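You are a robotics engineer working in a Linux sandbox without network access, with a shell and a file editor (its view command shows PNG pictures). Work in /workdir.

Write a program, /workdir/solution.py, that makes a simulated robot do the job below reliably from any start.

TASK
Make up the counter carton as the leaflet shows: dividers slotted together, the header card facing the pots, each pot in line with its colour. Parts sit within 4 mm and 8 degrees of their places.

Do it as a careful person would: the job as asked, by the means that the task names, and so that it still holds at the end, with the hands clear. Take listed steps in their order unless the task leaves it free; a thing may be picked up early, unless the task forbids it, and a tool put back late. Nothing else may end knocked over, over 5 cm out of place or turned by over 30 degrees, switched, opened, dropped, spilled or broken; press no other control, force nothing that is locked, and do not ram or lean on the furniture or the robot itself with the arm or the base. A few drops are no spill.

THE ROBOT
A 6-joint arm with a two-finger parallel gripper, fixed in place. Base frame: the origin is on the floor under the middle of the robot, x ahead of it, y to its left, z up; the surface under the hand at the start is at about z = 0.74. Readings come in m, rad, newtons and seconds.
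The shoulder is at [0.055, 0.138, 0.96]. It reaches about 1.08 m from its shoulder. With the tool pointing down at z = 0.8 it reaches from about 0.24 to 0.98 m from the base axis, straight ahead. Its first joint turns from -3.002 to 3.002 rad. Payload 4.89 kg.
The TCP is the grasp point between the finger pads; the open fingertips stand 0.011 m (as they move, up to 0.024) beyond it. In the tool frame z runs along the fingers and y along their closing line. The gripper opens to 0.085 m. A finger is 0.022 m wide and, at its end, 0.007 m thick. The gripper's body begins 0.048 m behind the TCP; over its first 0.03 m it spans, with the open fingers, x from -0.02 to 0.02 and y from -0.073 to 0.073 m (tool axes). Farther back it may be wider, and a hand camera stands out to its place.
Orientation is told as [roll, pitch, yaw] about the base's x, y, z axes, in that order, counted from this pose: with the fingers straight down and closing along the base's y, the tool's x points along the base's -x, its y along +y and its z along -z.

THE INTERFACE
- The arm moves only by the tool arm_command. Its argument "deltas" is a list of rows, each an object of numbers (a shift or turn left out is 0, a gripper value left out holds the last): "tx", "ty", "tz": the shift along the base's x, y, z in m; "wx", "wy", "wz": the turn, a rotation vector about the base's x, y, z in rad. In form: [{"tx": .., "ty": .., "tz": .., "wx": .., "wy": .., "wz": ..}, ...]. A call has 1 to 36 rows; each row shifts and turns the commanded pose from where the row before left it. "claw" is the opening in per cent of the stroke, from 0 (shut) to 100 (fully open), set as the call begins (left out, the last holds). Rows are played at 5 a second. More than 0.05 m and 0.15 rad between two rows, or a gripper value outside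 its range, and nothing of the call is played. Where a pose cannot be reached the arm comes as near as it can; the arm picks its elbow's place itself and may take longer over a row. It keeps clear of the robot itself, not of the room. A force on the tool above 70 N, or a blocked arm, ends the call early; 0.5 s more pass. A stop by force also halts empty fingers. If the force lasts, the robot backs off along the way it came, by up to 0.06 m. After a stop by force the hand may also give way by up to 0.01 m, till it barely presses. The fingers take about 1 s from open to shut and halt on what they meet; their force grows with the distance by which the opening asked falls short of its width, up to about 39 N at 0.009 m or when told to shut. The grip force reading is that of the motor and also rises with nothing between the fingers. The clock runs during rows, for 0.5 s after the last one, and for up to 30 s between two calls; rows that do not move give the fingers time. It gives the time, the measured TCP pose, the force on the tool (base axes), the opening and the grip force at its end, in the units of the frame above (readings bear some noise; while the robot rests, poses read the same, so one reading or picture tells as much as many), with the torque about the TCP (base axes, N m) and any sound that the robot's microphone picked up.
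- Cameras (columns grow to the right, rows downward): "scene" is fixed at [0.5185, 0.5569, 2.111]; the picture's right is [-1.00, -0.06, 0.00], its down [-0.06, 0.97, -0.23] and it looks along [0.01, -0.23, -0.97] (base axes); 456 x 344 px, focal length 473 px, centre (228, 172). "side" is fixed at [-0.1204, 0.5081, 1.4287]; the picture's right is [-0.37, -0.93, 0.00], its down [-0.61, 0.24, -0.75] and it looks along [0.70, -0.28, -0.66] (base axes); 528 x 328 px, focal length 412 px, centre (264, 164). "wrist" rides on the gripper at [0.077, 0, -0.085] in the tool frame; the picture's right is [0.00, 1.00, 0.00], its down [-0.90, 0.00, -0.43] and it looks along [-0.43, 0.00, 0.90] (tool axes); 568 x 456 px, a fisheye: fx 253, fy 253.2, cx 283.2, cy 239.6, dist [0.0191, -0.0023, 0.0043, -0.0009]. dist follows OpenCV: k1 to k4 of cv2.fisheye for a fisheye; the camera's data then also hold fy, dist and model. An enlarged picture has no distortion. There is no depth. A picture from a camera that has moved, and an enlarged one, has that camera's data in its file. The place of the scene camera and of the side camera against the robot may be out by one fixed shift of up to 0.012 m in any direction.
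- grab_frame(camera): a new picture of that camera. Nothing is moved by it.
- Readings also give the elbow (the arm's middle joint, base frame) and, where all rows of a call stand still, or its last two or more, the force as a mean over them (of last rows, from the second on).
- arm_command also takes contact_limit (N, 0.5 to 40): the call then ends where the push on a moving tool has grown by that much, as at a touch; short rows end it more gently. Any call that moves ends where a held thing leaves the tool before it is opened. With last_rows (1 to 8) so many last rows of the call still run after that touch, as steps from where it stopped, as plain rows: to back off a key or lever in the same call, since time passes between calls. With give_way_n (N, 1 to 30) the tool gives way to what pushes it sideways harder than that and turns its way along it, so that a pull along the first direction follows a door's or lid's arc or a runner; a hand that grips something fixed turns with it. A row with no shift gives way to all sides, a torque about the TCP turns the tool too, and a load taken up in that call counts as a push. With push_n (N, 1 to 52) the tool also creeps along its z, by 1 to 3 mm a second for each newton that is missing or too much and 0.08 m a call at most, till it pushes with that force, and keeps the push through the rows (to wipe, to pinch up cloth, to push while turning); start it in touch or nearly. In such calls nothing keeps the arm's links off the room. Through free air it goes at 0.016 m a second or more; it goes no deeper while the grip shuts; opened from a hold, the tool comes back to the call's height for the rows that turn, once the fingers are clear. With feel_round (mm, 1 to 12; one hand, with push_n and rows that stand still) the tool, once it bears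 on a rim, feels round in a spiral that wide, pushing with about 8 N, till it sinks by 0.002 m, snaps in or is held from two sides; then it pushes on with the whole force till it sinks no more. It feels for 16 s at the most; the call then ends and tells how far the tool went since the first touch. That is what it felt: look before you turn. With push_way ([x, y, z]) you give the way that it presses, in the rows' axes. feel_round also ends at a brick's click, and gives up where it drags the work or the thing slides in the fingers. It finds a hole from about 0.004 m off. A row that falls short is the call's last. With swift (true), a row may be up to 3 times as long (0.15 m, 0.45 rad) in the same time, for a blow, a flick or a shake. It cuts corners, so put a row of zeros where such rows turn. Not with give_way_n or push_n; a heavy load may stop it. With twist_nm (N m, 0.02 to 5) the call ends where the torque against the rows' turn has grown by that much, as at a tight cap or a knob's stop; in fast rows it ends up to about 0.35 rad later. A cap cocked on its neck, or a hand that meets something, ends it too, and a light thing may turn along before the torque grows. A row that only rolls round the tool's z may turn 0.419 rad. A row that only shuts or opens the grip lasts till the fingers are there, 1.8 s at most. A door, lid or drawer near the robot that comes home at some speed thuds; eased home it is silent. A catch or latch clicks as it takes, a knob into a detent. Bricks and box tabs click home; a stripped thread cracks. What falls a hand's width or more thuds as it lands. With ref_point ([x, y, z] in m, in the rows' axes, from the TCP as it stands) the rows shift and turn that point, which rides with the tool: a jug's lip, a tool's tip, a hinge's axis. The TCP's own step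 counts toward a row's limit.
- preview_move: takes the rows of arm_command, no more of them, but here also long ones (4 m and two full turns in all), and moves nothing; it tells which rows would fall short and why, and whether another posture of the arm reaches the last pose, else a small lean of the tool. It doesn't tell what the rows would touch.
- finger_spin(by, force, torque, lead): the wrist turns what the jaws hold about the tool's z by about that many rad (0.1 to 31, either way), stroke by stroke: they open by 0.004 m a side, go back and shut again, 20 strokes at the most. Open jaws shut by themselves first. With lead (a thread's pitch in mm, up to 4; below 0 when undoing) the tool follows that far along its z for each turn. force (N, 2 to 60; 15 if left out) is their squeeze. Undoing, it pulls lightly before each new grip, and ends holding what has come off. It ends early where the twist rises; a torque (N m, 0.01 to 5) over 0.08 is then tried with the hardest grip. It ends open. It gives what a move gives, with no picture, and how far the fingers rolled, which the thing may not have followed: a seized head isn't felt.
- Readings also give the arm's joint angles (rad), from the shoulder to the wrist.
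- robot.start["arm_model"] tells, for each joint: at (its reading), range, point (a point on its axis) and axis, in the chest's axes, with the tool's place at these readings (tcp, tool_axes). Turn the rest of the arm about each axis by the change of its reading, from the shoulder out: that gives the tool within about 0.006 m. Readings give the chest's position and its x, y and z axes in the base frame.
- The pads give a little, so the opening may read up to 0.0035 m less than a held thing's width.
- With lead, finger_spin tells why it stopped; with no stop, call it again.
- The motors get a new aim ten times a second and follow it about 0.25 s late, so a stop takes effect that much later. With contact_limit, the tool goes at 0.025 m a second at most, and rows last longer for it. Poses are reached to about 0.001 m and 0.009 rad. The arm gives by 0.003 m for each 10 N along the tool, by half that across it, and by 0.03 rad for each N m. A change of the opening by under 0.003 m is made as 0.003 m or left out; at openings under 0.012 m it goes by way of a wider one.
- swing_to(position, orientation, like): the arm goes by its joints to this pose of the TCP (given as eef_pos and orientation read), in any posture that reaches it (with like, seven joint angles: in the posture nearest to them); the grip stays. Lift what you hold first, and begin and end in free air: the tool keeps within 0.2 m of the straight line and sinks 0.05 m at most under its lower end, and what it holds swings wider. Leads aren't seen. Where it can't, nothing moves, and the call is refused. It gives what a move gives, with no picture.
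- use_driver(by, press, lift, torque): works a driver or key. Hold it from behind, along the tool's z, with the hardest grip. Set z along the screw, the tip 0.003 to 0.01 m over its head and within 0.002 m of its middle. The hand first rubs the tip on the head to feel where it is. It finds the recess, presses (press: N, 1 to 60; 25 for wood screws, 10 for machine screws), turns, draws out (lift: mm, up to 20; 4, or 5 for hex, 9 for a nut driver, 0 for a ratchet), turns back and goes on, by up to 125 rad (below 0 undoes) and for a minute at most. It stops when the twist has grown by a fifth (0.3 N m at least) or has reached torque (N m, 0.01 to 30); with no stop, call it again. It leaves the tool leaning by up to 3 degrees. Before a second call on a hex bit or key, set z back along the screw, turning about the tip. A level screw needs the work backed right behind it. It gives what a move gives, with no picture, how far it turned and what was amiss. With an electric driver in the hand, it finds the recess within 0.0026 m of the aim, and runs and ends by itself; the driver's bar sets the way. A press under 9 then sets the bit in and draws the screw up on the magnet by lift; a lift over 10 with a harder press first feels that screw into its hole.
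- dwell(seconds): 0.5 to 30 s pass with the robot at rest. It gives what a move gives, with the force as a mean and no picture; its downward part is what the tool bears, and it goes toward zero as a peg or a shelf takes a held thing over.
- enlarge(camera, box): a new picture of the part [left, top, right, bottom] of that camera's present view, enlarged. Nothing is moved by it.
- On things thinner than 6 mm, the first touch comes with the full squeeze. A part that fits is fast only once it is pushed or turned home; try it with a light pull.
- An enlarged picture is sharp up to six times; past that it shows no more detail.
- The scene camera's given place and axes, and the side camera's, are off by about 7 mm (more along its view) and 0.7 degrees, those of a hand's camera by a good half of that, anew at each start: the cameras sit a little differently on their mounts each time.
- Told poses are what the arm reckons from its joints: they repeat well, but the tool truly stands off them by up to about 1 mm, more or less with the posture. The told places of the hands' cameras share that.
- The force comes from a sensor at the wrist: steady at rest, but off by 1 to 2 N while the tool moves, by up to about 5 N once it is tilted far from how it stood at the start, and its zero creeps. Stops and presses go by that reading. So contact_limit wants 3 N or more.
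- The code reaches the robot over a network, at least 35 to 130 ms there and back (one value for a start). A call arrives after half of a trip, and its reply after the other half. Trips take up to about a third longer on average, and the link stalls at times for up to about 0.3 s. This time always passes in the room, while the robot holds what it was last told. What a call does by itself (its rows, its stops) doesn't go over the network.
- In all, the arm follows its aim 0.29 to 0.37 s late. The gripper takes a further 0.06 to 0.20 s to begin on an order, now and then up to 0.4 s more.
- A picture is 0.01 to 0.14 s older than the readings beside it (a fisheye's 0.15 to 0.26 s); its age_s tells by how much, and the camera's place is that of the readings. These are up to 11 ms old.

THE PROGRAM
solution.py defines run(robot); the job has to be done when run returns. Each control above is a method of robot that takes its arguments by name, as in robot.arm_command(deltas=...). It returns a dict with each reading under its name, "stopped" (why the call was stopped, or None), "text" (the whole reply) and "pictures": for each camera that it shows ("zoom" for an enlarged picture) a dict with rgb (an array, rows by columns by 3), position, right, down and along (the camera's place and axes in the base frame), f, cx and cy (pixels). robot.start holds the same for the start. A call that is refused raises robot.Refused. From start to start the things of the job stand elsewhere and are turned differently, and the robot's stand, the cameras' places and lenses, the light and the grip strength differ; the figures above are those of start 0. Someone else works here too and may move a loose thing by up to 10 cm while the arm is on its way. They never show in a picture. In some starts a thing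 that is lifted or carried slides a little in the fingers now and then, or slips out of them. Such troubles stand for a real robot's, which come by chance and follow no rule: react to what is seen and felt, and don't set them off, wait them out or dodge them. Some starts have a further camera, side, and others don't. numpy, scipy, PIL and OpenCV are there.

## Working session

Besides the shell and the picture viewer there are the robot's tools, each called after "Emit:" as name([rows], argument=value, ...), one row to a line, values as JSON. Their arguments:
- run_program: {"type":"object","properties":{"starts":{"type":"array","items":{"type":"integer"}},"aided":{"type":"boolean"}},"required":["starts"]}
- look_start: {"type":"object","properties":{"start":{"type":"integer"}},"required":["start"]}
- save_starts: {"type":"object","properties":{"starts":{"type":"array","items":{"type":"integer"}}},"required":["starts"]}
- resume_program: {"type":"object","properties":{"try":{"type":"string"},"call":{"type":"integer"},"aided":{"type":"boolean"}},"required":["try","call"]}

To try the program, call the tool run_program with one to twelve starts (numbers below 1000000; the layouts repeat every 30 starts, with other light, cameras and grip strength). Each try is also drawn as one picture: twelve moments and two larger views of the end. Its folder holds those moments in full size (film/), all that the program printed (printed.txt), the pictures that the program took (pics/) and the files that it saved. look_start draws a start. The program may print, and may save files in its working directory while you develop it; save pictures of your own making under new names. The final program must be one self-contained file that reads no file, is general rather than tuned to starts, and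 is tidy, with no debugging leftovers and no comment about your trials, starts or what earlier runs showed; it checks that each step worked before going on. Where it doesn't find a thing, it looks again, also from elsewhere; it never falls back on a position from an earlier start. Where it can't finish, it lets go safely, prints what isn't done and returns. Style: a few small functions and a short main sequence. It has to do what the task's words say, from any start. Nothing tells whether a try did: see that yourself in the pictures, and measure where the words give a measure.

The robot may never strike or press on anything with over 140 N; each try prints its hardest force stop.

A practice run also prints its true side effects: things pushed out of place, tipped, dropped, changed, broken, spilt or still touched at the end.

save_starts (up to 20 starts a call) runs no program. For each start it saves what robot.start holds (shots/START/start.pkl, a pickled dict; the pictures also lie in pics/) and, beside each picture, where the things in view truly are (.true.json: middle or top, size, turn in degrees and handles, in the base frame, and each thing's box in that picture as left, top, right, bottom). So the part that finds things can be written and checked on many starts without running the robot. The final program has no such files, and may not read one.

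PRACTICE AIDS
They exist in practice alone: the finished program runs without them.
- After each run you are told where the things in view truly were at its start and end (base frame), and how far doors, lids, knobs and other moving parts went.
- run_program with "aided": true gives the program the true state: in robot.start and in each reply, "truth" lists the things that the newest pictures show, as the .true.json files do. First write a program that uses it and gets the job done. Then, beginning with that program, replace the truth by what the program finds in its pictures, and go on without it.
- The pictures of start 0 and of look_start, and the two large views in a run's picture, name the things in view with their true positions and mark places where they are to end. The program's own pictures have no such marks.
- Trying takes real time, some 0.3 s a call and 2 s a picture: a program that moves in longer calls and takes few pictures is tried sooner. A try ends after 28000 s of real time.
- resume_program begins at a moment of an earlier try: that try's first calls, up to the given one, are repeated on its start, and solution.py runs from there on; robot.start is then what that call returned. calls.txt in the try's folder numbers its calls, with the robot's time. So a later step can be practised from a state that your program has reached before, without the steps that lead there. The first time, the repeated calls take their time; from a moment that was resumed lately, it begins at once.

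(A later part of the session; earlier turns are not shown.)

View /workdir/runs/014_start41/film.png

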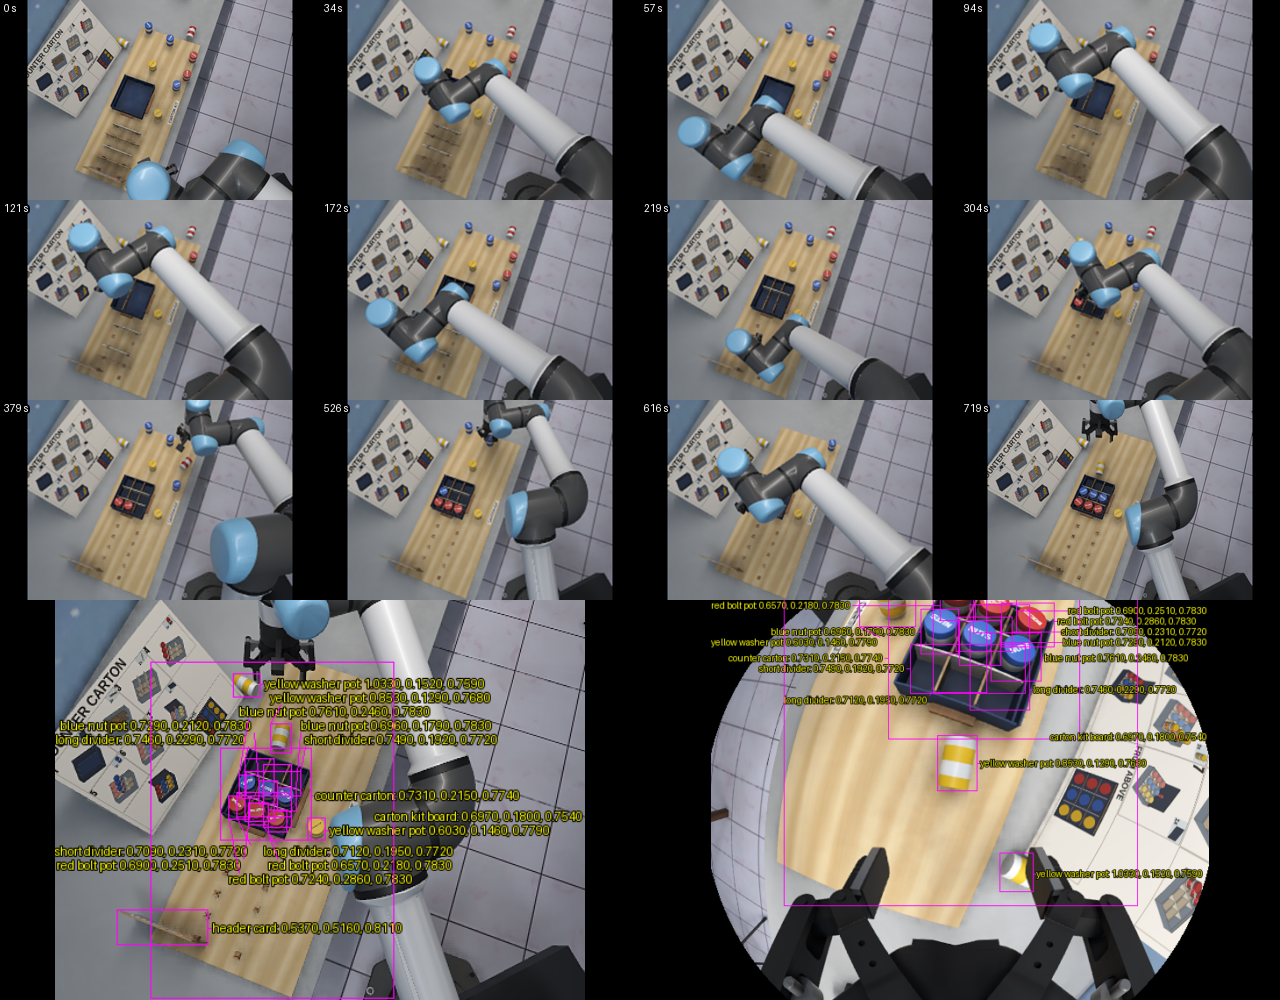

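```bash
cd /workdir/dev; wc -l src/*.py hook.py; cat build.sh; cat src/10_head.py src/20_geom.py src/30_view.py src/35_arm.py
```

```text
   42 src/10_head.py
   79 src/20_geom.py
  116 src/30_view.py
  110 src/35_arm.py
   87 src/40_carton.py
  143 src/50_pots.py
   93 src/55_plan.py
  125 src/60_cards.py
  115 src/70_potsteps.py
   10 src/90_main.py
   62 hook.py
  982 total
#!/bin/bash
cd /workdir/dev; cat src/*.py > sol.py
if [ "$1" = dev ]; then cat sol.py hook.py > ../solution.py; fi
if [ "$1" = final ]; then cp sol.py ../solution.py; fi
"""Makes up the counter carton: long dividers, short dividers, red, blue and yellow pots, header card.

Lengths are in mm. A pose is a 4 x 4 matrix in the base frame. The carton's frame has its origin on the
board under the middle cell, x to the right along the long walls and y toward the header's pocket.
"""
from collections import namedtuple
from functools import partial
from itertools import product

import cv2
import numpy as np
from scipy.ndimage import gaussian_filter1d, map_coordinates
from scipy.spatial.transform import Rotation

X, Y, Z = np.eye(3)
DEG = np.pi / 180
norm = np.linalg.norm
RANDOM = np.random.default_rng(0)

STROKE, WIDE, NARROW = 85.0, 54.0, 44.0         # openings: in full, round a loose pot, round one in the carton
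FINGERTIP = 22.5                                # beyond the TCP
WRIST, WRIST_LINK, ARM_OFFSET = 242.0, 100.0, 134.0
ARM_SPAN = 808.0                                # from the shoulder to the forearm's end, nearly stretched

TABLE_Z = 740.0
TRAVEL_Z = TABLE_Z + 170
BOARD_THICK = 9.0
WOOD = np.array([195, 172, 128])                # pictures are balanced to give the board this colour
BOARD = (-390, -210), (390, 120)                # corners, in the carton's frame
CARTON = (-84, -72), (84, 79)
FLOOR, WALL_TOP, BACK_TOP = 4.0, 43.0, 51.0
CARD_THICK, CARD_GRIP = 3.0, 4.0                # a card is gripped with the TCP just over its top edge

POT_HALF, LID_RADIUS, BODY_RADIUS = 30.0, 19.0, 18.0
POT_SQUEEZE = 30.0                              # the opening asked for to hold a pot
BAND, LID = (-18.0, 0.0), (16.0, 30.0)          # coloured stretches, along the axis from the pot's middle
COLOURS = ("red", "blue", "yellow")             # columns from left to right, as on the header
COLUMN_PITCH, ROW_PITCH = 55.0, 47.0

Pot = namedtuple("Pot", "colour pose score")    # origin in its middle, z toward the lid
Card = namedtuple("Card", "name length height")  # origin in the middle of its top edge, x along it, print toward -y
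LONG, SHORT, HEADER = Card("long divider", 160, 38), Card("short divider", 136, 38), Card("header card", 160, 125)


class Trouble(Exception):
    """A step that cannot be finished."""


class Setback(Trouble):
    """A step that went wrong and is worth another try."""


# ---------------------------------------------------------------- geometry

def pose(place=(0, 0, 0), turn=(0, 0, 0)):
    """The pose(s) with these places and rotation vectors."""
    place, turn = np.broadcast_arrays(np.asarray(place, float), np.asarray(turn, float))
    out = np.tile(np.eye(4), place.shape[:-1] + (1, 1))
    out[..., :3, :3] = Rotation.from_rotvec(turn.reshape(-1, 3).copy()).as_matrix().reshape(place.shape + (3,))
    out[..., :3, 3] = place
    return out


def spins(step):
    """Turns about z all the way round, step degrees apart."""
    return pose(turn=np.outer(np.arange(0, 360, step) * DEG, Z))


def place_of(frame):
    return frame[..., :3, 3]


def axis_of(frame, index=2):
    return frame[..., :3, index]


def turn_of(frame):
    return Rotation.from_matrix(frame[..., :3, :3]).as_rotvec()


def inverse(frame):
    return np.linalg.inv(frame)


def shifted(frame, by):
    return pose(by) @ frame


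def at_height(frame, height):
    return shifted(frame, (height - frame[..., 2, 3:]) * Z)


def apply(frame, points):
    """Points given in a frame (or in each of a stack of frames), told in its parent."""
    points = np.asarray(points, float)
    if frame.ndim == 2:
        return points @ frame[:3, :3].T + frame[:3, 3]
    return points @ np.swapaxes(frame[:, :3, :3], 1, 2) + frame[:, None, :3, 3]


def unit(vectors):
    return vectors / (norm(vectors, axis=-1, keepdims=True) + 1e-12)


def angle_between(a, b):
    return np.arccos(np.clip(np.sum(a * b, -1), -1, 1))


def swing(a, b):
    """The shortest rotation vector that takes direction a to direction b."""
    return unit(np.cross(a, b) + 1e-9 * X) * angle_between(a, b)[..., None]


def wrap(angle):
    return (angle + np.pi) % (2 * np.pi) - np.pi


def box_distance(points, low, high):
    """Signed distance from an axis-aligned box."""
    beyond = np.maximum(np.subtract(low, points), np.subtract(points, high))
    return norm(np.maximum(beyond, 0), axis=-1) + np.minimum(beyond.max(-1), 0)


# ---------------------------------------------------------------- pictures

class View:
    """A picture with its camera; mount is the camera's true pose in its told frame, gain its colour balance."""

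    def __init__(self, picture, mount=np.eye(4), gain=1):
        self.rgb = cv2.GaussianBlur(np.float32(gain) * picture["rgb"], (0, 0), 0.7)
        self.told = pose(1000 * np.asarray(picture["position"]))
        axes = np.transpose([picture["right"], picture["down"], picture["along"]])
        self.told[:3, :3] = Rotation.from_matrix(axes).as_matrix()
        self.camera = self.told @ mount
        self.bend = picture["dist"] if picture.get("model") == "fisheye" else None
        self.focal = np.array([picture["f"], picture.get("fy", picture["f"])])
        self.centre = np.array([picture["cx"], picture["cy"]]) - 0.6

    def project(self, points, camera=None):
        local = apply(inverse(self.camera if camera is None else camera), points)
        if self.bend is None:
            return self.centre + self.focal * local[..., :2] / np.maximum(local[..., 2:], 1e-3)
        off = np.arctan2(norm(local[..., :2], axis=-1, keepdims=True), local[..., 2:])
        return self.centre + self.focal * unit(local[..., :2]) * off * np.polyval([*self.bend[::-1], 1], off ** 2)

    def ray(self, pixel):
        flat = (np.asarray(pixel) - self.centre) / self.focal
        if self.bend is None:
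            return self.camera[:3, :3] @ unit(np.append(flat, 1))
        off = norm(flat)
        for _ in range(5):
            off = norm(flat) / np.polyval([*self.bend[::-1], 1], off ** 2)
        return self.camera[:3, :3] @ np.append(unit(flat) * np.sin(off), np.cos(off))

    def cover(self, corners):
        """The mask of the convex body with these corners."""
        skin = np.clip(self.project((corners[:, None] + corners).reshape(-1, 3) / 2), -5000, 5000)
        return cv2.fillConvexPoly(np.zeros(self.rgb.shape[:2]), cv2.convexHull(skin.round().astype(np.int32)), 1)

    def shows(self, pixels, margin=0):
        framed = np.all((pixels >= margin) & (pixels <= np.array(self.rgb.shape[1::-1]) - 1 - margin), -1)
        return framed if self.bend is None else framed & (norm(pixels - self.centre, axis=-1) < self.centre[0])


def sample(image, pixels):
    if image.ndim == 3:
        return np.stack([sample(image[..., k], pixels) for k in range(image.shape[2])], -1)
    return map_coordinates(image, [pixels[..., 1], pixels[..., 0]], order=1, mode="nearest")


def ramp(values, low, high):
    return np.clip((values - low) / (high - low), 0, 1)


def edge(start, end, outward, count):
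    """Points of a straight outline, each as (place, tangent, outward direction)."""
    places = np.linspace(start, end, count)
    return np.stack(np.broadcast_arrays(places, unit(np.subtract(end, start)), np.asarray(outward, float)), 1)


def edge_normals(view, frame, outline):
    """Where the outline's points are in the picture, and their outward normals there."""
    pixels, ahead, outside = (view.project(apply(frame, outline[:, 0] + 0.2 * step))
                              for step in (0, outline[:, 1], outline[:, 2]))
    normals = unit(ahead - pixels)[..., ::-1] * (1, -1)
    return pixels, normals * np.sign(np.sum(normals * (outside - pixels), -1, keepdims=True))


def find_edges(view, image, frame, outline, reach):
    """For each outline point, the pixel within reach along its normal where the image falls most steeply."""
    pixels, normals = edge_normals(view, frame, outline)
    steps = np.arange(-reach - 2, reach + 2.1, 0.5)
    profiles = sample(image, pixels[:, None] + steps[:, None] * normals[:, None])
    fall = -gaussian_filter1d(profiles, 1.5, axis=1, order=1)
    best = 3 + np.argmax((fall * np.exp(-0.3 * (steps / reach) ** 2))[:, 3:-3], 1)
    before, peak, after = (fall[np.arange(len(best)), best + k] for k in (-1, 0, 1))
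    shift = steps[best] + np.clip(0.25 * (after - before) / np.maximum(2 * peak - before - after, 1e-6), -0.5, 0.5)
    found = pixels + shift[:, None] * normals
    good = (peak > 0.03) & view.shows(found, 4)
    return outline[good, 0], found[good], normals[good]


def fit_outline(views, images, frame, outline_of, slack, reaches, mount_slack=0):
    """Moves frame until the thing's outline lies on the edges of the images (1 on the thing, 0 beside it).

    slack tells how far it may shift and turn in its own axes, mount_slack the same for the camera on its mount.
    reaches are the search distances, round by round. Gives the frame, the mount and the share of outline seen.
    """
    mount = inverse(views[0].told) @ views[0].camera
    scale = np.concatenate([slack, np.broadcast_to(mount_slack, 6)])
    free = np.flatnonzero(scale)

    def moved(change):
        change = (change * scale).reshape(4, 3)
        return frame @ pose(*change[:2]), mount @ pose(*change[2:])

    def misfit(change):
        thing, seat = moved(change)
        return np.concatenate([np.sum((view.project(apply(thing, points), view.told @ seat) - found) * normals, 1)
                               for view, (points, found, normals) in zip(views, edges)])

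    change = np.zeros(12)
    for reach in reaches:
        thing, seat = moved(change)
        edges, total = [], 0
        for view, image in zip(views, images):
            view.camera = view.told @ seat
            eye = place_of(inverse(thing) @ view.camera)
            outline, span = outline_of(eye), max(2.0, reach * view.focal[0] / norm(eye))
            edges.append(find_edges(view, image, thing, outline, span))
            total += view.shows(view.project(apply(thing, outline[:, 0]))).sum()
        for width in (span, span / 3, span / 6):
            errors = misfit(change)
            slopes = np.stack([(misfit(change + 1e-3 * np.eye(12)[k]) - errors) / 1e-3 for k in free], 1)
            weighted = slopes.T / (1 + (errors / max(width, 0.6)) ** 2) ** 2
            change[free] -= np.linalg.solve(weighted @ slopes + np.eye(len(free)), weighted @ errors + change[free])
    return *moved(change), np.sum(np.abs(misfit(change)) < 1.2) / max(total, 1)
# ---------------------------------------------------------------- the arm

class Arm:
    """The robot. The hand's frame has its origin at the TCP, z toward the wrist and the camera on its -x side."""

    def __init__(self, robot):
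        self.robot, self.mount, self.gain, self.asked = robot, np.eye(4), 1, STROKE
        self.note(robot.start)
        self.aim = self.hand
        self.lens = self.picture()
        self.seat = inverse(self.hand) @ self.lens.told
        self.shoulder = 1000 * np.add(robot.start["chest position"], robot.start["arm_model"]["point"][0])

    def note(self, reply):
        self.hand = pose(1000 * np.array(reply["eef_pos"]), Rotation.from_euler("xyz", reply["orientation"]).as_rotvec())
        self.gap = 1000 * reply["finger_gap"]
        return reply.get("stopped")

    def posture(self, hands):
        """For hand poses: the angles (arm's bearing, wrist's pitch, roll and spin) and the forearm's end pose."""
        wrist = apply(hands, [WRIST * Z])[:, 0]
        x, y, _ = (wrist - self.shoulder).T
        bearing = np.arctan2(y, x) - np.arcsin(np.minimum(ARM_OFFSET / np.hypot(x, y), 1))
        plane = pose(wrist, np.outer(bearing, Z))
        angles = Rotation.from_matrix((inverse(plane) @ hands)[:, :3, :3]).as_euler("YXZ")
        forearm = plane @ pose(turn=np.outer(angles[:, 0], Y)) @ pose((-WRIST_LINK, -ARM_OFFSET, 0))
        return np.column_stack([bearing, angles]), forearm

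    def reaches(self, hands):
        angles, forearm = self.posture(hands)
        span = norm(place_of(forearm) - self.shoulder, axis=1)
        out = norm((apply(hands, [WRIST * Z])[:, 0] - self.shoulder)[:, :2], axis=1)
        return (span < ARM_SPAN) & (out > 250) & (abs(angles[:, 3]) < 165 * DEG) & (abs(angles[:, 2]) < 60 * DEG)

    def can_travel(self, hands):
        return self.reaches(hands) & self.reaches(at_height(hands, TRAVEL_Z))

    def path(self, goal, step):
        """Poses along a straight line, turning the way that keeps the wrist within its range."""
        ends = np.stack([self.aim, goal])
        angles = self.posture(ends)[0]
        bearing, pitch, roll, spin = angles[1] - angles[0]
        count = 2 + int(max(norm(np.diff(place_of(ends), axis=0)) / step,
                            (abs(bearing) + abs(spin) + np.hypot(pitch, roll)) / 0.14))
        poses = pose(np.linspace(*place_of(ends), count))
        for angle, axis in zip(np.linspace(*angles, count).T, (Z, Y, X, Z)):
            poses = poses @ pose(turn=np.outer(angle, axis))
        return poses[1:]

    def move(self, goal, step, **options):
        """Tells whether the hand got there."""
        rows = []
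        for waypoint in self.path(goal, step):
            row = np.round([*place_of(waypoint - self.aim) / 1000, *turn_of(waypoint @ inverse(self.aim))], 4)
            self.aim = pose(place_of(self.aim) + 1000 * row[:3], row[3:]) @ pose(turn=turn_of(self.aim))
            rows.append(dict(zip(("tx", "ty", "tz", "wx", "wy", "wz"), row.tolist())))
        rows += [{}, {}]
        stopped = any(self.note(self.robot.arm_command(deltas=rows[k:k + 36], **options))
                      for k in range(0, len(rows), 36))
        if stopped or norm(place_of(self.hand - goal)) > 3:
            self.aim = self.hand
            return False
        return True

    def go(self, goal, step=40):
        if not self.move(goal, step):
            raise Setback("a move was stopped")

    def feel(self, goal, force=5, step=4):
        """Moves gently; tells whether the hand touched something on the way."""
        return not self.move(goal, step, contact_limit=force)

    def travel(self, goal):
        """Goes up, across and down."""
        height = max(TRAVEL_Z, goal[2, 3])
        if self.aim[2, 3] < TRAVEL_Z - 2:
            self.go(at_height(self.aim, TRAVEL_Z))
        self.go(at_height(goal, height))
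        if goal[2, 3] < height:
            self.go(goal)

    def jaws(self, opening):
        self.asked = opening
        self.note(self.robot.arm_command(deltas=[{}], claw=float(min(opening / STROKE, 1) * 100)))

    def holds(self, width):
        return self.asked < width - 2 and abs(self.gap - width) < min(width / 2, 4)

    def picture(self, camera="wrist"):
        picture = self.robot.grab_frame(camera=camera)["pictures"][camera]
        return View(picture, self.mount, self.gain) if camera == "wrist" else View(picture)

    def look(self, eye, target, radius=None):
        """A view of target with the camera at eye and the hand turned like it; enlarged if a radius is given.

        Where the arm can't reach that pose, it leans about the target.
        """
        sideways = unit(np.cross(Z, target - self.shoulder))
        leans = np.outer(sorted(range(-50, 51, 2), key=abs), DEG * sideways)
        hands = pose(target, leans) @ pose(-target) @ eye @ pose(-place_of(self.seat))
        self.travel(hands[self.can_travel(hands).argmax()])
        if radius is None:
            return self.picture()
        camera = self.hand @ self.seat @ self.mount
        middle, size = self.lens.project(target, camera), self.lens.rgb.shape[1::-1]
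        half = self.lens.focal * radius / norm(target - place_of(camera))
        box = np.clip([middle - half, middle + half], 0, size).astype(int).ravel().tolist()
        return View(self.robot.enlarge(camera="wrist", box=box)["pictures"]["zoom"], self.mount, self.gain)
```

```bash
cd /workdir/dev; cat src/40_carton.py src/50_pots.py src/55_plan.py
```

```text
# ---------------------------------------------------------------- finding the carton

def woodiness(rgb):
    red, green, blue = np.moveaxis(rgb + 8, -1, 0)
    return ramp(red / blue, 1.15, 1.3) * ramp(red / green, 1.6, 1.4) * ramp(red, 50, 80)


def navy(rgb):
    red, _, blue = np.moveaxis(rgb + 8, -1, 0)
    return ramp(blue / red, 1.2, 1.45) * ramp(red, 125, 100)


def spot_carton(views):
    """The carton's rough pose, from a map of the table top matched with a navy box on a wooden board."""
    cell = 6.0
    ground = np.stack(np.meshgrid(np.arange(-300, 1600, cell), np.arange(-1200, 1200, cell),
                                  [TABLE_Z + 20], indexing="ij"), -1)[:, :, 0]
    layers, looks = 0, 1e-3
    for view in views:
        pixels = view.project(ground)
        rgb, seen = sample(view.rgb, pixels), view.shows(pixels)[..., None]
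        layers, looks = layers + seen * np.dstack([woodiness(rgb), navy(rgb)]), looks + seen
    layers = (layers / looks).astype(np.float32)
    half = 78
    around = ground[:2 * half + 1, :2 * half + 1] - ground[half, half]
    best, found = 0.75, None
    for yaw in np.arange(0, 360, 3) * DEG:
        local = apply(pose(turn=-yaw * Z), around)[..., :2]
        off_board, off_carton = box_distance(local, *BOARD), box_distance(local, *CARTON)
        board, beside, carton, rim = (mask / mask.sum() for mask in (
            (off_board < 0) & (off_carton > 0), abs(off_board - 20) < 20, off_carton < 0, abs(off_carton - 20) < 20))
        match = cv2.matchTemplate(layers, np.dstack([board - beside, carton - rim]).astype(np.float32), cv2.TM_CCORR)
        if match.max() > best:
            row, column = np.unravel_index(match.argmax(), match.shape)
            best, found = match.max(), pose([*ground[row + half, column + half, :2], TABLE_Z + BOARD_THICK], yaw * Z)
    return found


def carton_outline(eye):
    """The outer top edges of those walls whose outer faces are hidden from the eye."""
    (left, front), (right, back) = CARTON
    outline = np.concatenate([edge((left + 4, front, WALL_TOP), (right - 4, front, WALL_TOP), -Y, 40),
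                              edge((left + 4, back, BACK_TOP), (right - 4, back, BACK_TOP), Y, 40),
                              edge((left, front + 4, WALL_TOP), (left, back - 8, WALL_TOP), -X, 40),
                              edge((right, front + 4, WALL_TOP), (right, back - 8, WALL_TOP), X, 40)])
    return outline[np.sum((eye - outline[:, 0]) * outline[:, 2], 1) < -3]


def fit_carton(views, carton, slack, reaches, mount_slack=0):
    images = [-view.rgb[..., 0] / np.percentile(view.rgb[..., 0], 85) for view in views]
    return fit_outline(views, images, carton, carton_outline, slack, reaches, mount_slack)
def calibrate(arm):
    """Finds the carton, and learns from views all round it how the hand's camera sits on its mount."""
    for place in (place_of(arm.hand), (500, 300, 1150), (600, -100, 1150), (300, 500, 1150)):
        arm.travel(pose(place))
        carton = spot_carton([arm.picture(camera) for camera in arm.robot.start["pictures"]])
        if carton is None:
            continue
        view = arm.look(carton @ pose(300 * Z), place_of(carton), 170)
        carton, _, share = fit_carton([view], carton, (40, 40, 10, 0, 0, 0.1), (35, 20, 10, 5, 2))
        if share < 0.4:
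            continue
        eyes = [pose((45 * x, 40 * y, 250), yaw * DEG * Z) for x, y, yaw in
                ((1, 1, -80), (-1, -1, -80), (-1, 1, 0), (1, -1, 0), (1, 1, 90), (-1, -1, 90), (0, 0, 180))]
        eyes += [pose(WALL_TOP * Z, 90 * DEG * Z) @ pose(turn=25 * DEG * lean) @ pose(250 * Z) for lean in (X, Y, -X, -Y)]
        views = [arm.look(carton @ eye, apply(carton, WALL_TOP * Z), 110) for eye in eyes]
        carton, mount, share = fit_carton(views, carton, (20, 20, 5, 0, 0, 0.1), (15, 8, 3, 1, 1), (5, 5, 5, 0.02, 0.02, 0.02))
        if share > 0.6:
            around = apply(carton @ spins(3), [135 * X])[:, 0]
            wood = np.median(sample(view.rgb, view.project(around, view.told @ mount)), 0)
            arm.mount, arm.gain = mount, WOOD / wood
            return carton
    raise Trouble("the carton was not found")


def measure_carton(arm, carton, yaw=0.0, height=250):
    """The carton's pose afresh, seen with the hand turned by yaw from it."""
    for reach in (6, 40):
        view = arm.look(carton @ pose(height * Z, yaw * Z), apply(carton, WALL_TOP * Z), 95 + reach)
        found, _, share = fit_carton([view], carton, (20, 20, 0, 0, 0, 0.1), (reach, reach / 2, 3, 1, 1))
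        if share > 0.6:
            return found
    raise Trouble("the carton is no longer in its place")




# ---------------------------------------------------------------- finding pots

LYING = pose(LID_RADIUS * Z, 90 * DEG * Y)
END_FOR_END = pose((BAND[1] + LID[0]) * Z, np.pi * X)   # swaps band and lid, which look much alike
POT_SEEN = 0.55                                 # the least score of a true pot


def tint(view, colour, carton):
    """Three layers: this pot colour, wood, and how far each pixel counts (fingers and other pots don't)."""
    red, green, blue = np.moveaxis(np.log(view.rgb + 8), -1, 0)
    over_carton = view.cover(apply(carton, list(product(*zip(*CARTON), (0, BACK_TOP)))))
    too_dull = over_carton * ramp(view.rgb[..., 2] - view.rgb[..., 0], 68, 50)
    tints = {"red": ramp(red - green, 0.36, 0.56) * ramp(green - blue, 0.45, 0.33),
             "yellow": ramp(green - blue - 1.5 * (red - green), 0.22, 0.38),
             "blue": ramp(blue - red, 0.12, 0.34) * (1 - too_dull)}
    image = tints.pop(colour)
    fingers = ramp(view.rgb.max(-1), 115, 90) * (np.indices(red.shape)[0] > view.centre[1] + 0.1 * view.focal[1])
    wood = ramp(red - blue, 0.24, 0.36) * (1 - image)
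    return np.dstack([image, wood, np.clip(1 + image - fingers - 0.7 * sum(tints.values()), 0, 1)])


def pot_samples(frames, eye):
    """For pots at these poses: coloured points, white points and points just beside, with their weights."""
    middle, up = place_of(frames)[:, None], axis_of(frames)[:, None]
    facing = np.sum(unit(eye - middle) * up, -1)
    across = unit(np.cross(up, eye - middle))
    toward = np.cross(across, up)

    def points(radius, heights, angles):
        height, angle = np.array(list(product(heights, angles)), float).T[..., None]
        out = np.cos(angle * DEG) * toward + np.sin(angle * DEG) * across
        return middle + height * up + radius * out, out

    def side(*heights):
        places, out = points(BODY_RADIUS, heights, (-55, -25, 0, 25, 55))
        return places, np.maximum(np.sum(out * unit(eye - places), -1) - 0.3, 0)

    def fixed(weight, *where):
        places = points(*where)[0]
        return places, np.broadcast_to(np.maximum(weight, 0), places.shape[:2])

    circle = range(0, 360, 20)
    coloured = side(-14, -9, -4, 20, 26), fixed(facing, 16, [POT_HALF], circle)
    white = side(-24, 4, 8, 12), fixed(-facing, 12, [-POT_HALF], circle)
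    beside = (fixed(1.0, 23, (-9, 8, 23), (-90, 90)), fixed(facing > 0, 23, [POT_HALF + 2], range(120, 241, 30)),
              fixed(facing <= 0, 21, [POT_HALF + 4], range(-60, 61, 30)),
              fixed(facing > 0, 28, [-POT_HALF], range(-60, 61, 30)))
    return [[np.concatenate(part, 1) for part in zip(*group)] for group in (coloured, white, beside)]


def pot_scores(views, tints, frames, carton):
    """How well pots at these poses explain the colour in the views: near 1 for a true pot."""
    sums, weights = np.zeros((2, 3, len(frames)))
    for view, layers in zip(views, tints):
        for k, (places, weight) in enumerate(pot_samples(frames, place_of(view.camera))):
            pixels, local = view.project(places), apply(inverse(carton), places)
            in_sight = view.shows(pixels) & ((local[..., 2] > WALL_TOP) | (box_distance(local[..., :2], *CARTON) > 8))
            weight = weight * in_sight * sample(layers[..., 2], pixels)
            value = sample(layers[..., 0], pixels)
            if k == 1:      # white is told from wood only on a lying pot: a standing one mirrors the board
                value += 0.5 * (1 - abs(frames[:, 2, 2:3])) * sample(layers[..., 1], pixels)
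            sums[k] += np.sum(weight * value, 1)
            weights[k] += weight.sum(1)
    return (1, -0.8, -0.7) @ (sums / (weights + 1.5))


def pot_outline(eye):
    """The visible borders of a pot's coloured parts, in its own frame."""
    bearing, parts = np.arctan2(eye[1], eye[0]), []
    for radius, (low, high) in ((BODY_RADIUS, BAND), (LID_RADIUS, LID)):
        limb = np.arccos(min(radius / norm(eye[:2]), 1))
        near, far = np.linspace(-0.85, 0.85, 14) * limb, np.linspace(limb, 2 * np.pi - limb, 24)
        top_seen = high == POT_HALF and eye[2] > high
        arcs = [(high, far, 1, 0)] if top_seen else []
        slant = (norm(eye[:2]) - radius) / norm(eye - high * Z)
        if slant > 0.35:
            arcs += [(low, near, 0, -1)] + [(high, near, 0, 1)] * (not top_seen)
            for angle in (bearing - limb, bearing + limb):
                out = np.cos(angle) * X + np.sin(angle) * Y
                parts.append(edge(radius * out + (low + 2) * Z, radius * out + (high - 2) * Z, out, 4))
        elif high == POT_HALF and (slant < 0.12 or not top_seen):
            arcs.append((low, near if top_seen else far, 1, 0))
        for height, angles, radial, axial in arcs:
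            out = np.outer(np.cos(bearing + angles), X) + np.outer(np.sin(bearing + angles), Y)
            parts.append(np.stack([radius * out + height * Z, np.cross(Z, out), radial * out + axial * Z], 1))
    return np.concatenate(parts)


def fit_pot(views, tints, carton, pot, slack=None):
    """The pot fitted to the views. With no slack given, it stays on the level on which it rests."""
    if slack is None:
        slack = (5, 5, 0, 0, 0, 0) if abs(pot.pose[2, 2]) > 0.7 else (0, 5, 5, 0.2, 0, 0)
    images = [layers[..., 0] for layers in tints]
    frame, _, share = fit_outline(views, images, pot.pose, pot_outline, slack, (7, 4, 2, 2))
    return Pot(pot.colour, frame, pot_scores(views, tints, frame[None], carton)[0] - 0.2 * (1 - share))


def resting_poses(carton, spots):
    """The poses in which a pot could rest at these spots (x and y in the carton's frame)."""
    off_board, off_carton = box_distance(spots, *BOARD), box_distance(spots, *CARTON)
    floors = ((-BOARD_THICK, off_board > 14), (0, (off_board < 5) & (off_carton > 14)),
              (FLOOR, off_carton < -17), (WALL_TOP, off_carton < 5), (FLOOR + 2 * POT_HALF, off_carton < -5))
    feet = np.concatenate([np.insert(spots[where], 2, height, 1) for height, where in floors])
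    attitudes = np.concatenate([pose(POT_HALF * Z, [0 * X, np.pi * X]), spins(20) @ LYING])
    return (carton @ pose(feet)[:, None] @ attitudes).reshape(-1, 4, 4)


def find_pots(views, carton, colour, spots):
    """The pots of one colour about these spots, the clearest first; each claims the pixels that it covers."""
    tints = [tint(view, colour, carton) for view in views]

    def hinted(places, spread):
        hints, looks = 0, 0.2
        for view, layers in zip(views, tints):
            pixels = view.project(places)
            weight = view.shows(pixels) * sample(layers[..., 2], pixels)
            hints += weight * sample(cv2.dilate(layers[..., 0], np.ones((spread, spread))), pixels)
            looks += weight
        return hints > 0.55 * looks

    frames = resting_poses(carton, spots[hinted(apply(carton, np.insert(spots, 2, 40, 1)), 25)])
    frames, pots = frames[hinted(apply(frames, [26 * Z])[:, 0], 7)], []
    scores = pot_scores(views, tints, frames, carton)
    while np.any(scores > 0.35):
        frames, scores = frames[scores > 0.35], scores[scores > 0.35]
        frame = frames[np.argmax(scores + 0.05 * frames[:, 2, 2])]
        guesses = [frame, frame @ END_FOR_END] if abs(frame[2, 2]) < 0.5 else [frame]
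        pot = max((fit_pot(views, tints, carton, Pot(colour, guess, 0)) for guess in guesses), key=lambda pot: pot.score)
        askew = fit_pot(views, tints, carton, pot, (6, 6, 6, 0.2, 0.2, 0))
        if askew.score > pot.score + 0.15 and angle_between(axis_of(askew.pose), axis_of(pot.pose)) > 10 * DEG:
            pot = askew
        keep = norm(place_of(frames - frame), axis=1) > 15
        frames, scores = frames[keep], scores[keep]
        if pot.score > POT_SEEN:
            pots.append(pot)
            rims = apply(pot.pose @ spins(30), [(21, 0, -31), (21, 0, 31)]).reshape(-1, 3)
            tints = [layers * (1 - view.cover(rims)[..., None] * (1, 0, 0.7)) for view, layers in zip(views, tints)]
            scores = pot_scores(views, tints, frames, carton)
    return pots


# ---------------------------------------------------------------- planning

class Site:
    """What is known of the work place: the carton's pose and the pots."""

    GROUND = [((-2000, -2000, -100), (2000, 2000, -BOARD_THICK)), ((*BOARD[0], -100), (*BOARD[1], 0))]
    BOXES = [((*CARTON[0], -100), (*CARTON[1], WALL_TOP)), ((-84, 76, -100), (84, 79, BACK_TOP)),
             ((-95, -83, -100), (95, 90, 14)),                                          # the carton's stops
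             ((-365, -80, -100), (-138, -64, 14)), ((-365, 14, -100), (-138, 30, 14)),  # the rack
             ((-360, -110, -100), (-342, 165, 130)),                                    # the header in it
             ((560, -400, -100), (900, 400, 100))]                                      # other people's things

    def __init__(self, carton):
        self.carton, self.pots = carton, []

    def distance(self, points, boxes):
        """From the nearest of these boxes, the pots and the leaflet that leans behind the board."""
        local = apply(inverse(self.carton), points)
        leaflet = apply(inverse(pose((0, 170, -BOARD_THICK), 55 * DEG * X)), local)
        nearest = box_distance(leaflet, (-330, 0, -300), (330, 320, 0))
        for box in boxes:
            nearest = np.minimum(nearest, box_distance(local, *box))
        for pot in self.pots:
            x, y, z = np.moveaxis(apply(inverse(pot.pose), points), -1, 0)
            size = np.array([LID_RADIUS, POT_HALF])
            nearest = np.minimum(nearest, box_distance(np.stack([np.hypot(x, y), z], -1), -size, size))
        return nearest


def hand_spheres(opening):
    """The open hand as spheres: middles and radii. The fingertips stand as far out as on a pot."""
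    half, tip = opening / 2, -FINGERTIP
    finger = [(x, half + radius, tip + z, radius) for x in (-7.5, 7.5) for z, radius in ((3.5, 3.5), (13, 4.5), (26, 6))]
    finger += [(0, half + 4, tip + 4, 4), (0, half + 12, tip + 47, 15), (0, 44 + half / 4, 55, 20)]
    spheres = np.array(finger + [(x, -y, z, radius) for x, y, z, radius in finger] +
                       [(0, 0, 66, 20), (0, 0, 110, 44), (0, 0, 170, 44), (0, 0, WRIST, 64), (-84, 0, 98, 30)])
    return spheres[:, :3], spheres[:, 3]


def hand_costs(arm, site, hands, opening):
    """How awkward it is to come to these poses along the fingers; infinite where it can't be done."""
    costs = np.full(len(hands), np.inf)
    able = arm.can_travel(hands) & (hands[:, 2, 2] > np.cos(56 * DEG))
    if able.any():
        hands, (middles, radii) = hands[able], hand_spheres(opening)
        angles, forearms = arm.posture(hands)
        points = np.concatenate([apply(hands, middles), apply(forearms, [0 * Y, ARM_OFFSET * Y])], 1)
        radii = np.append(radii, (58, 58))
        room = (site.distance(points, site.BOXES) - radii) / (1 + radii / 20)
        height = (Site(site.carton).distance(points, site.GROUND) - radii) / (1 + radii / 20)
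        awkward = (np.sum(np.exp(-room / 3), 1) + np.sum(np.exp(-height / 3), 1) / 3 + 0.1 * abs(angles[:, 3])
                   + 4 * angle_between(axis_of(hands), Z) ** 2 + 5 * abs(hands[:, 2, 1])
                   + ramp(norm(place_of(forearms) - arm.shoulder, axis=1), ARM_SPAN - 25, ARM_SPAN))
        costs[able] = np.where(np.minimum(room, height).min(1) > 0.5, awkward, np.inf)
    return costs


def grasps(stations, depths, rolls, leans):
    """Hand poses in a pot's frame: along its axis, deep in the fingers, round its axis and leaning from its lid."""
    station, depth, roll, lean = np.array(list(product(stations, depths, rolls, leans)), float).T[..., None]
    return pose(station * Z, roll * DEG * Z) @ pose(turn=lean * DEG * Y) @ pose(depth * Z)


def plan_grasp(arm, site, pot, opening):
    """The hand's pose in the pot's frame: as near as it can come to a grip on the lid from above."""
    options = grasps((23, 0, -18), (11, 16), range(0, 360, 5), range(-145, 146, 5))
    lean, station = angle_between(axis_of(options), Z), apply(options, [-11 * Z])[:, 0, 2]
    costs = hand_costs(arm, site, pot.pose @ options, opening) + 6 * lean + abs(station - 23) / 20
    if np.isinf(costs.min()):
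        raise Setback(f"the hand can't get at a {pot.colour} pot")
    return options[costs.argmin()]


def plan_rest(arm, site, grasp, cell):
    """Where the held pot goes: into the cell if the grip suits, else onto the board, fit for a better grip."""
    if cell is not None and axis_of(grasp)[2] > np.cos(8 * DEG) and site.distance(place_of(cell), []) > LID_RADIUS:
        costs = hand_costs(arm, site, cell @ spins(3) @ grasp, NARROW)
        if np.isfinite(costs.min()):
            return cell @ spins(3)[costs.argmin()]
    feet = site.carton @ pose(np.mgrid[-300:360:25, -170:90:25, :1].reshape(3, -1).T)
    room = site.distance(place_of(feet) + 10 * Z, site.BOXES)
    roll = pose(turn=np.arctan2(grasp[0, 1], grasp[1, 1]) * Z)
    for attitude, needs, leans in ((pose(POT_HALF * Z), 30, [0]), (LYING @ roll, 42, (-45, 45)),
                                   (LYING @ roll @ spins(180)[1], 42, (-45, 45))):
        rests = (feet[room > needs, None] @ spins(20) @ attitude).reshape(-1, 4, 4)
        costs = hand_costs(arm, site, rests @ grasp, WIDE) + np.repeat(100 / room[room > needs], 18)
        costs += np.min([hand_costs(arm, site, rests @ inverse(roll) @ again, WIDE)
                         for again in grasps([23], [13], [0], leans)], 0)
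        if np.isfinite(costs.min()):
            return rests[costs.argmin()]
    raise Trouble("there is no room to put a pot down")
```

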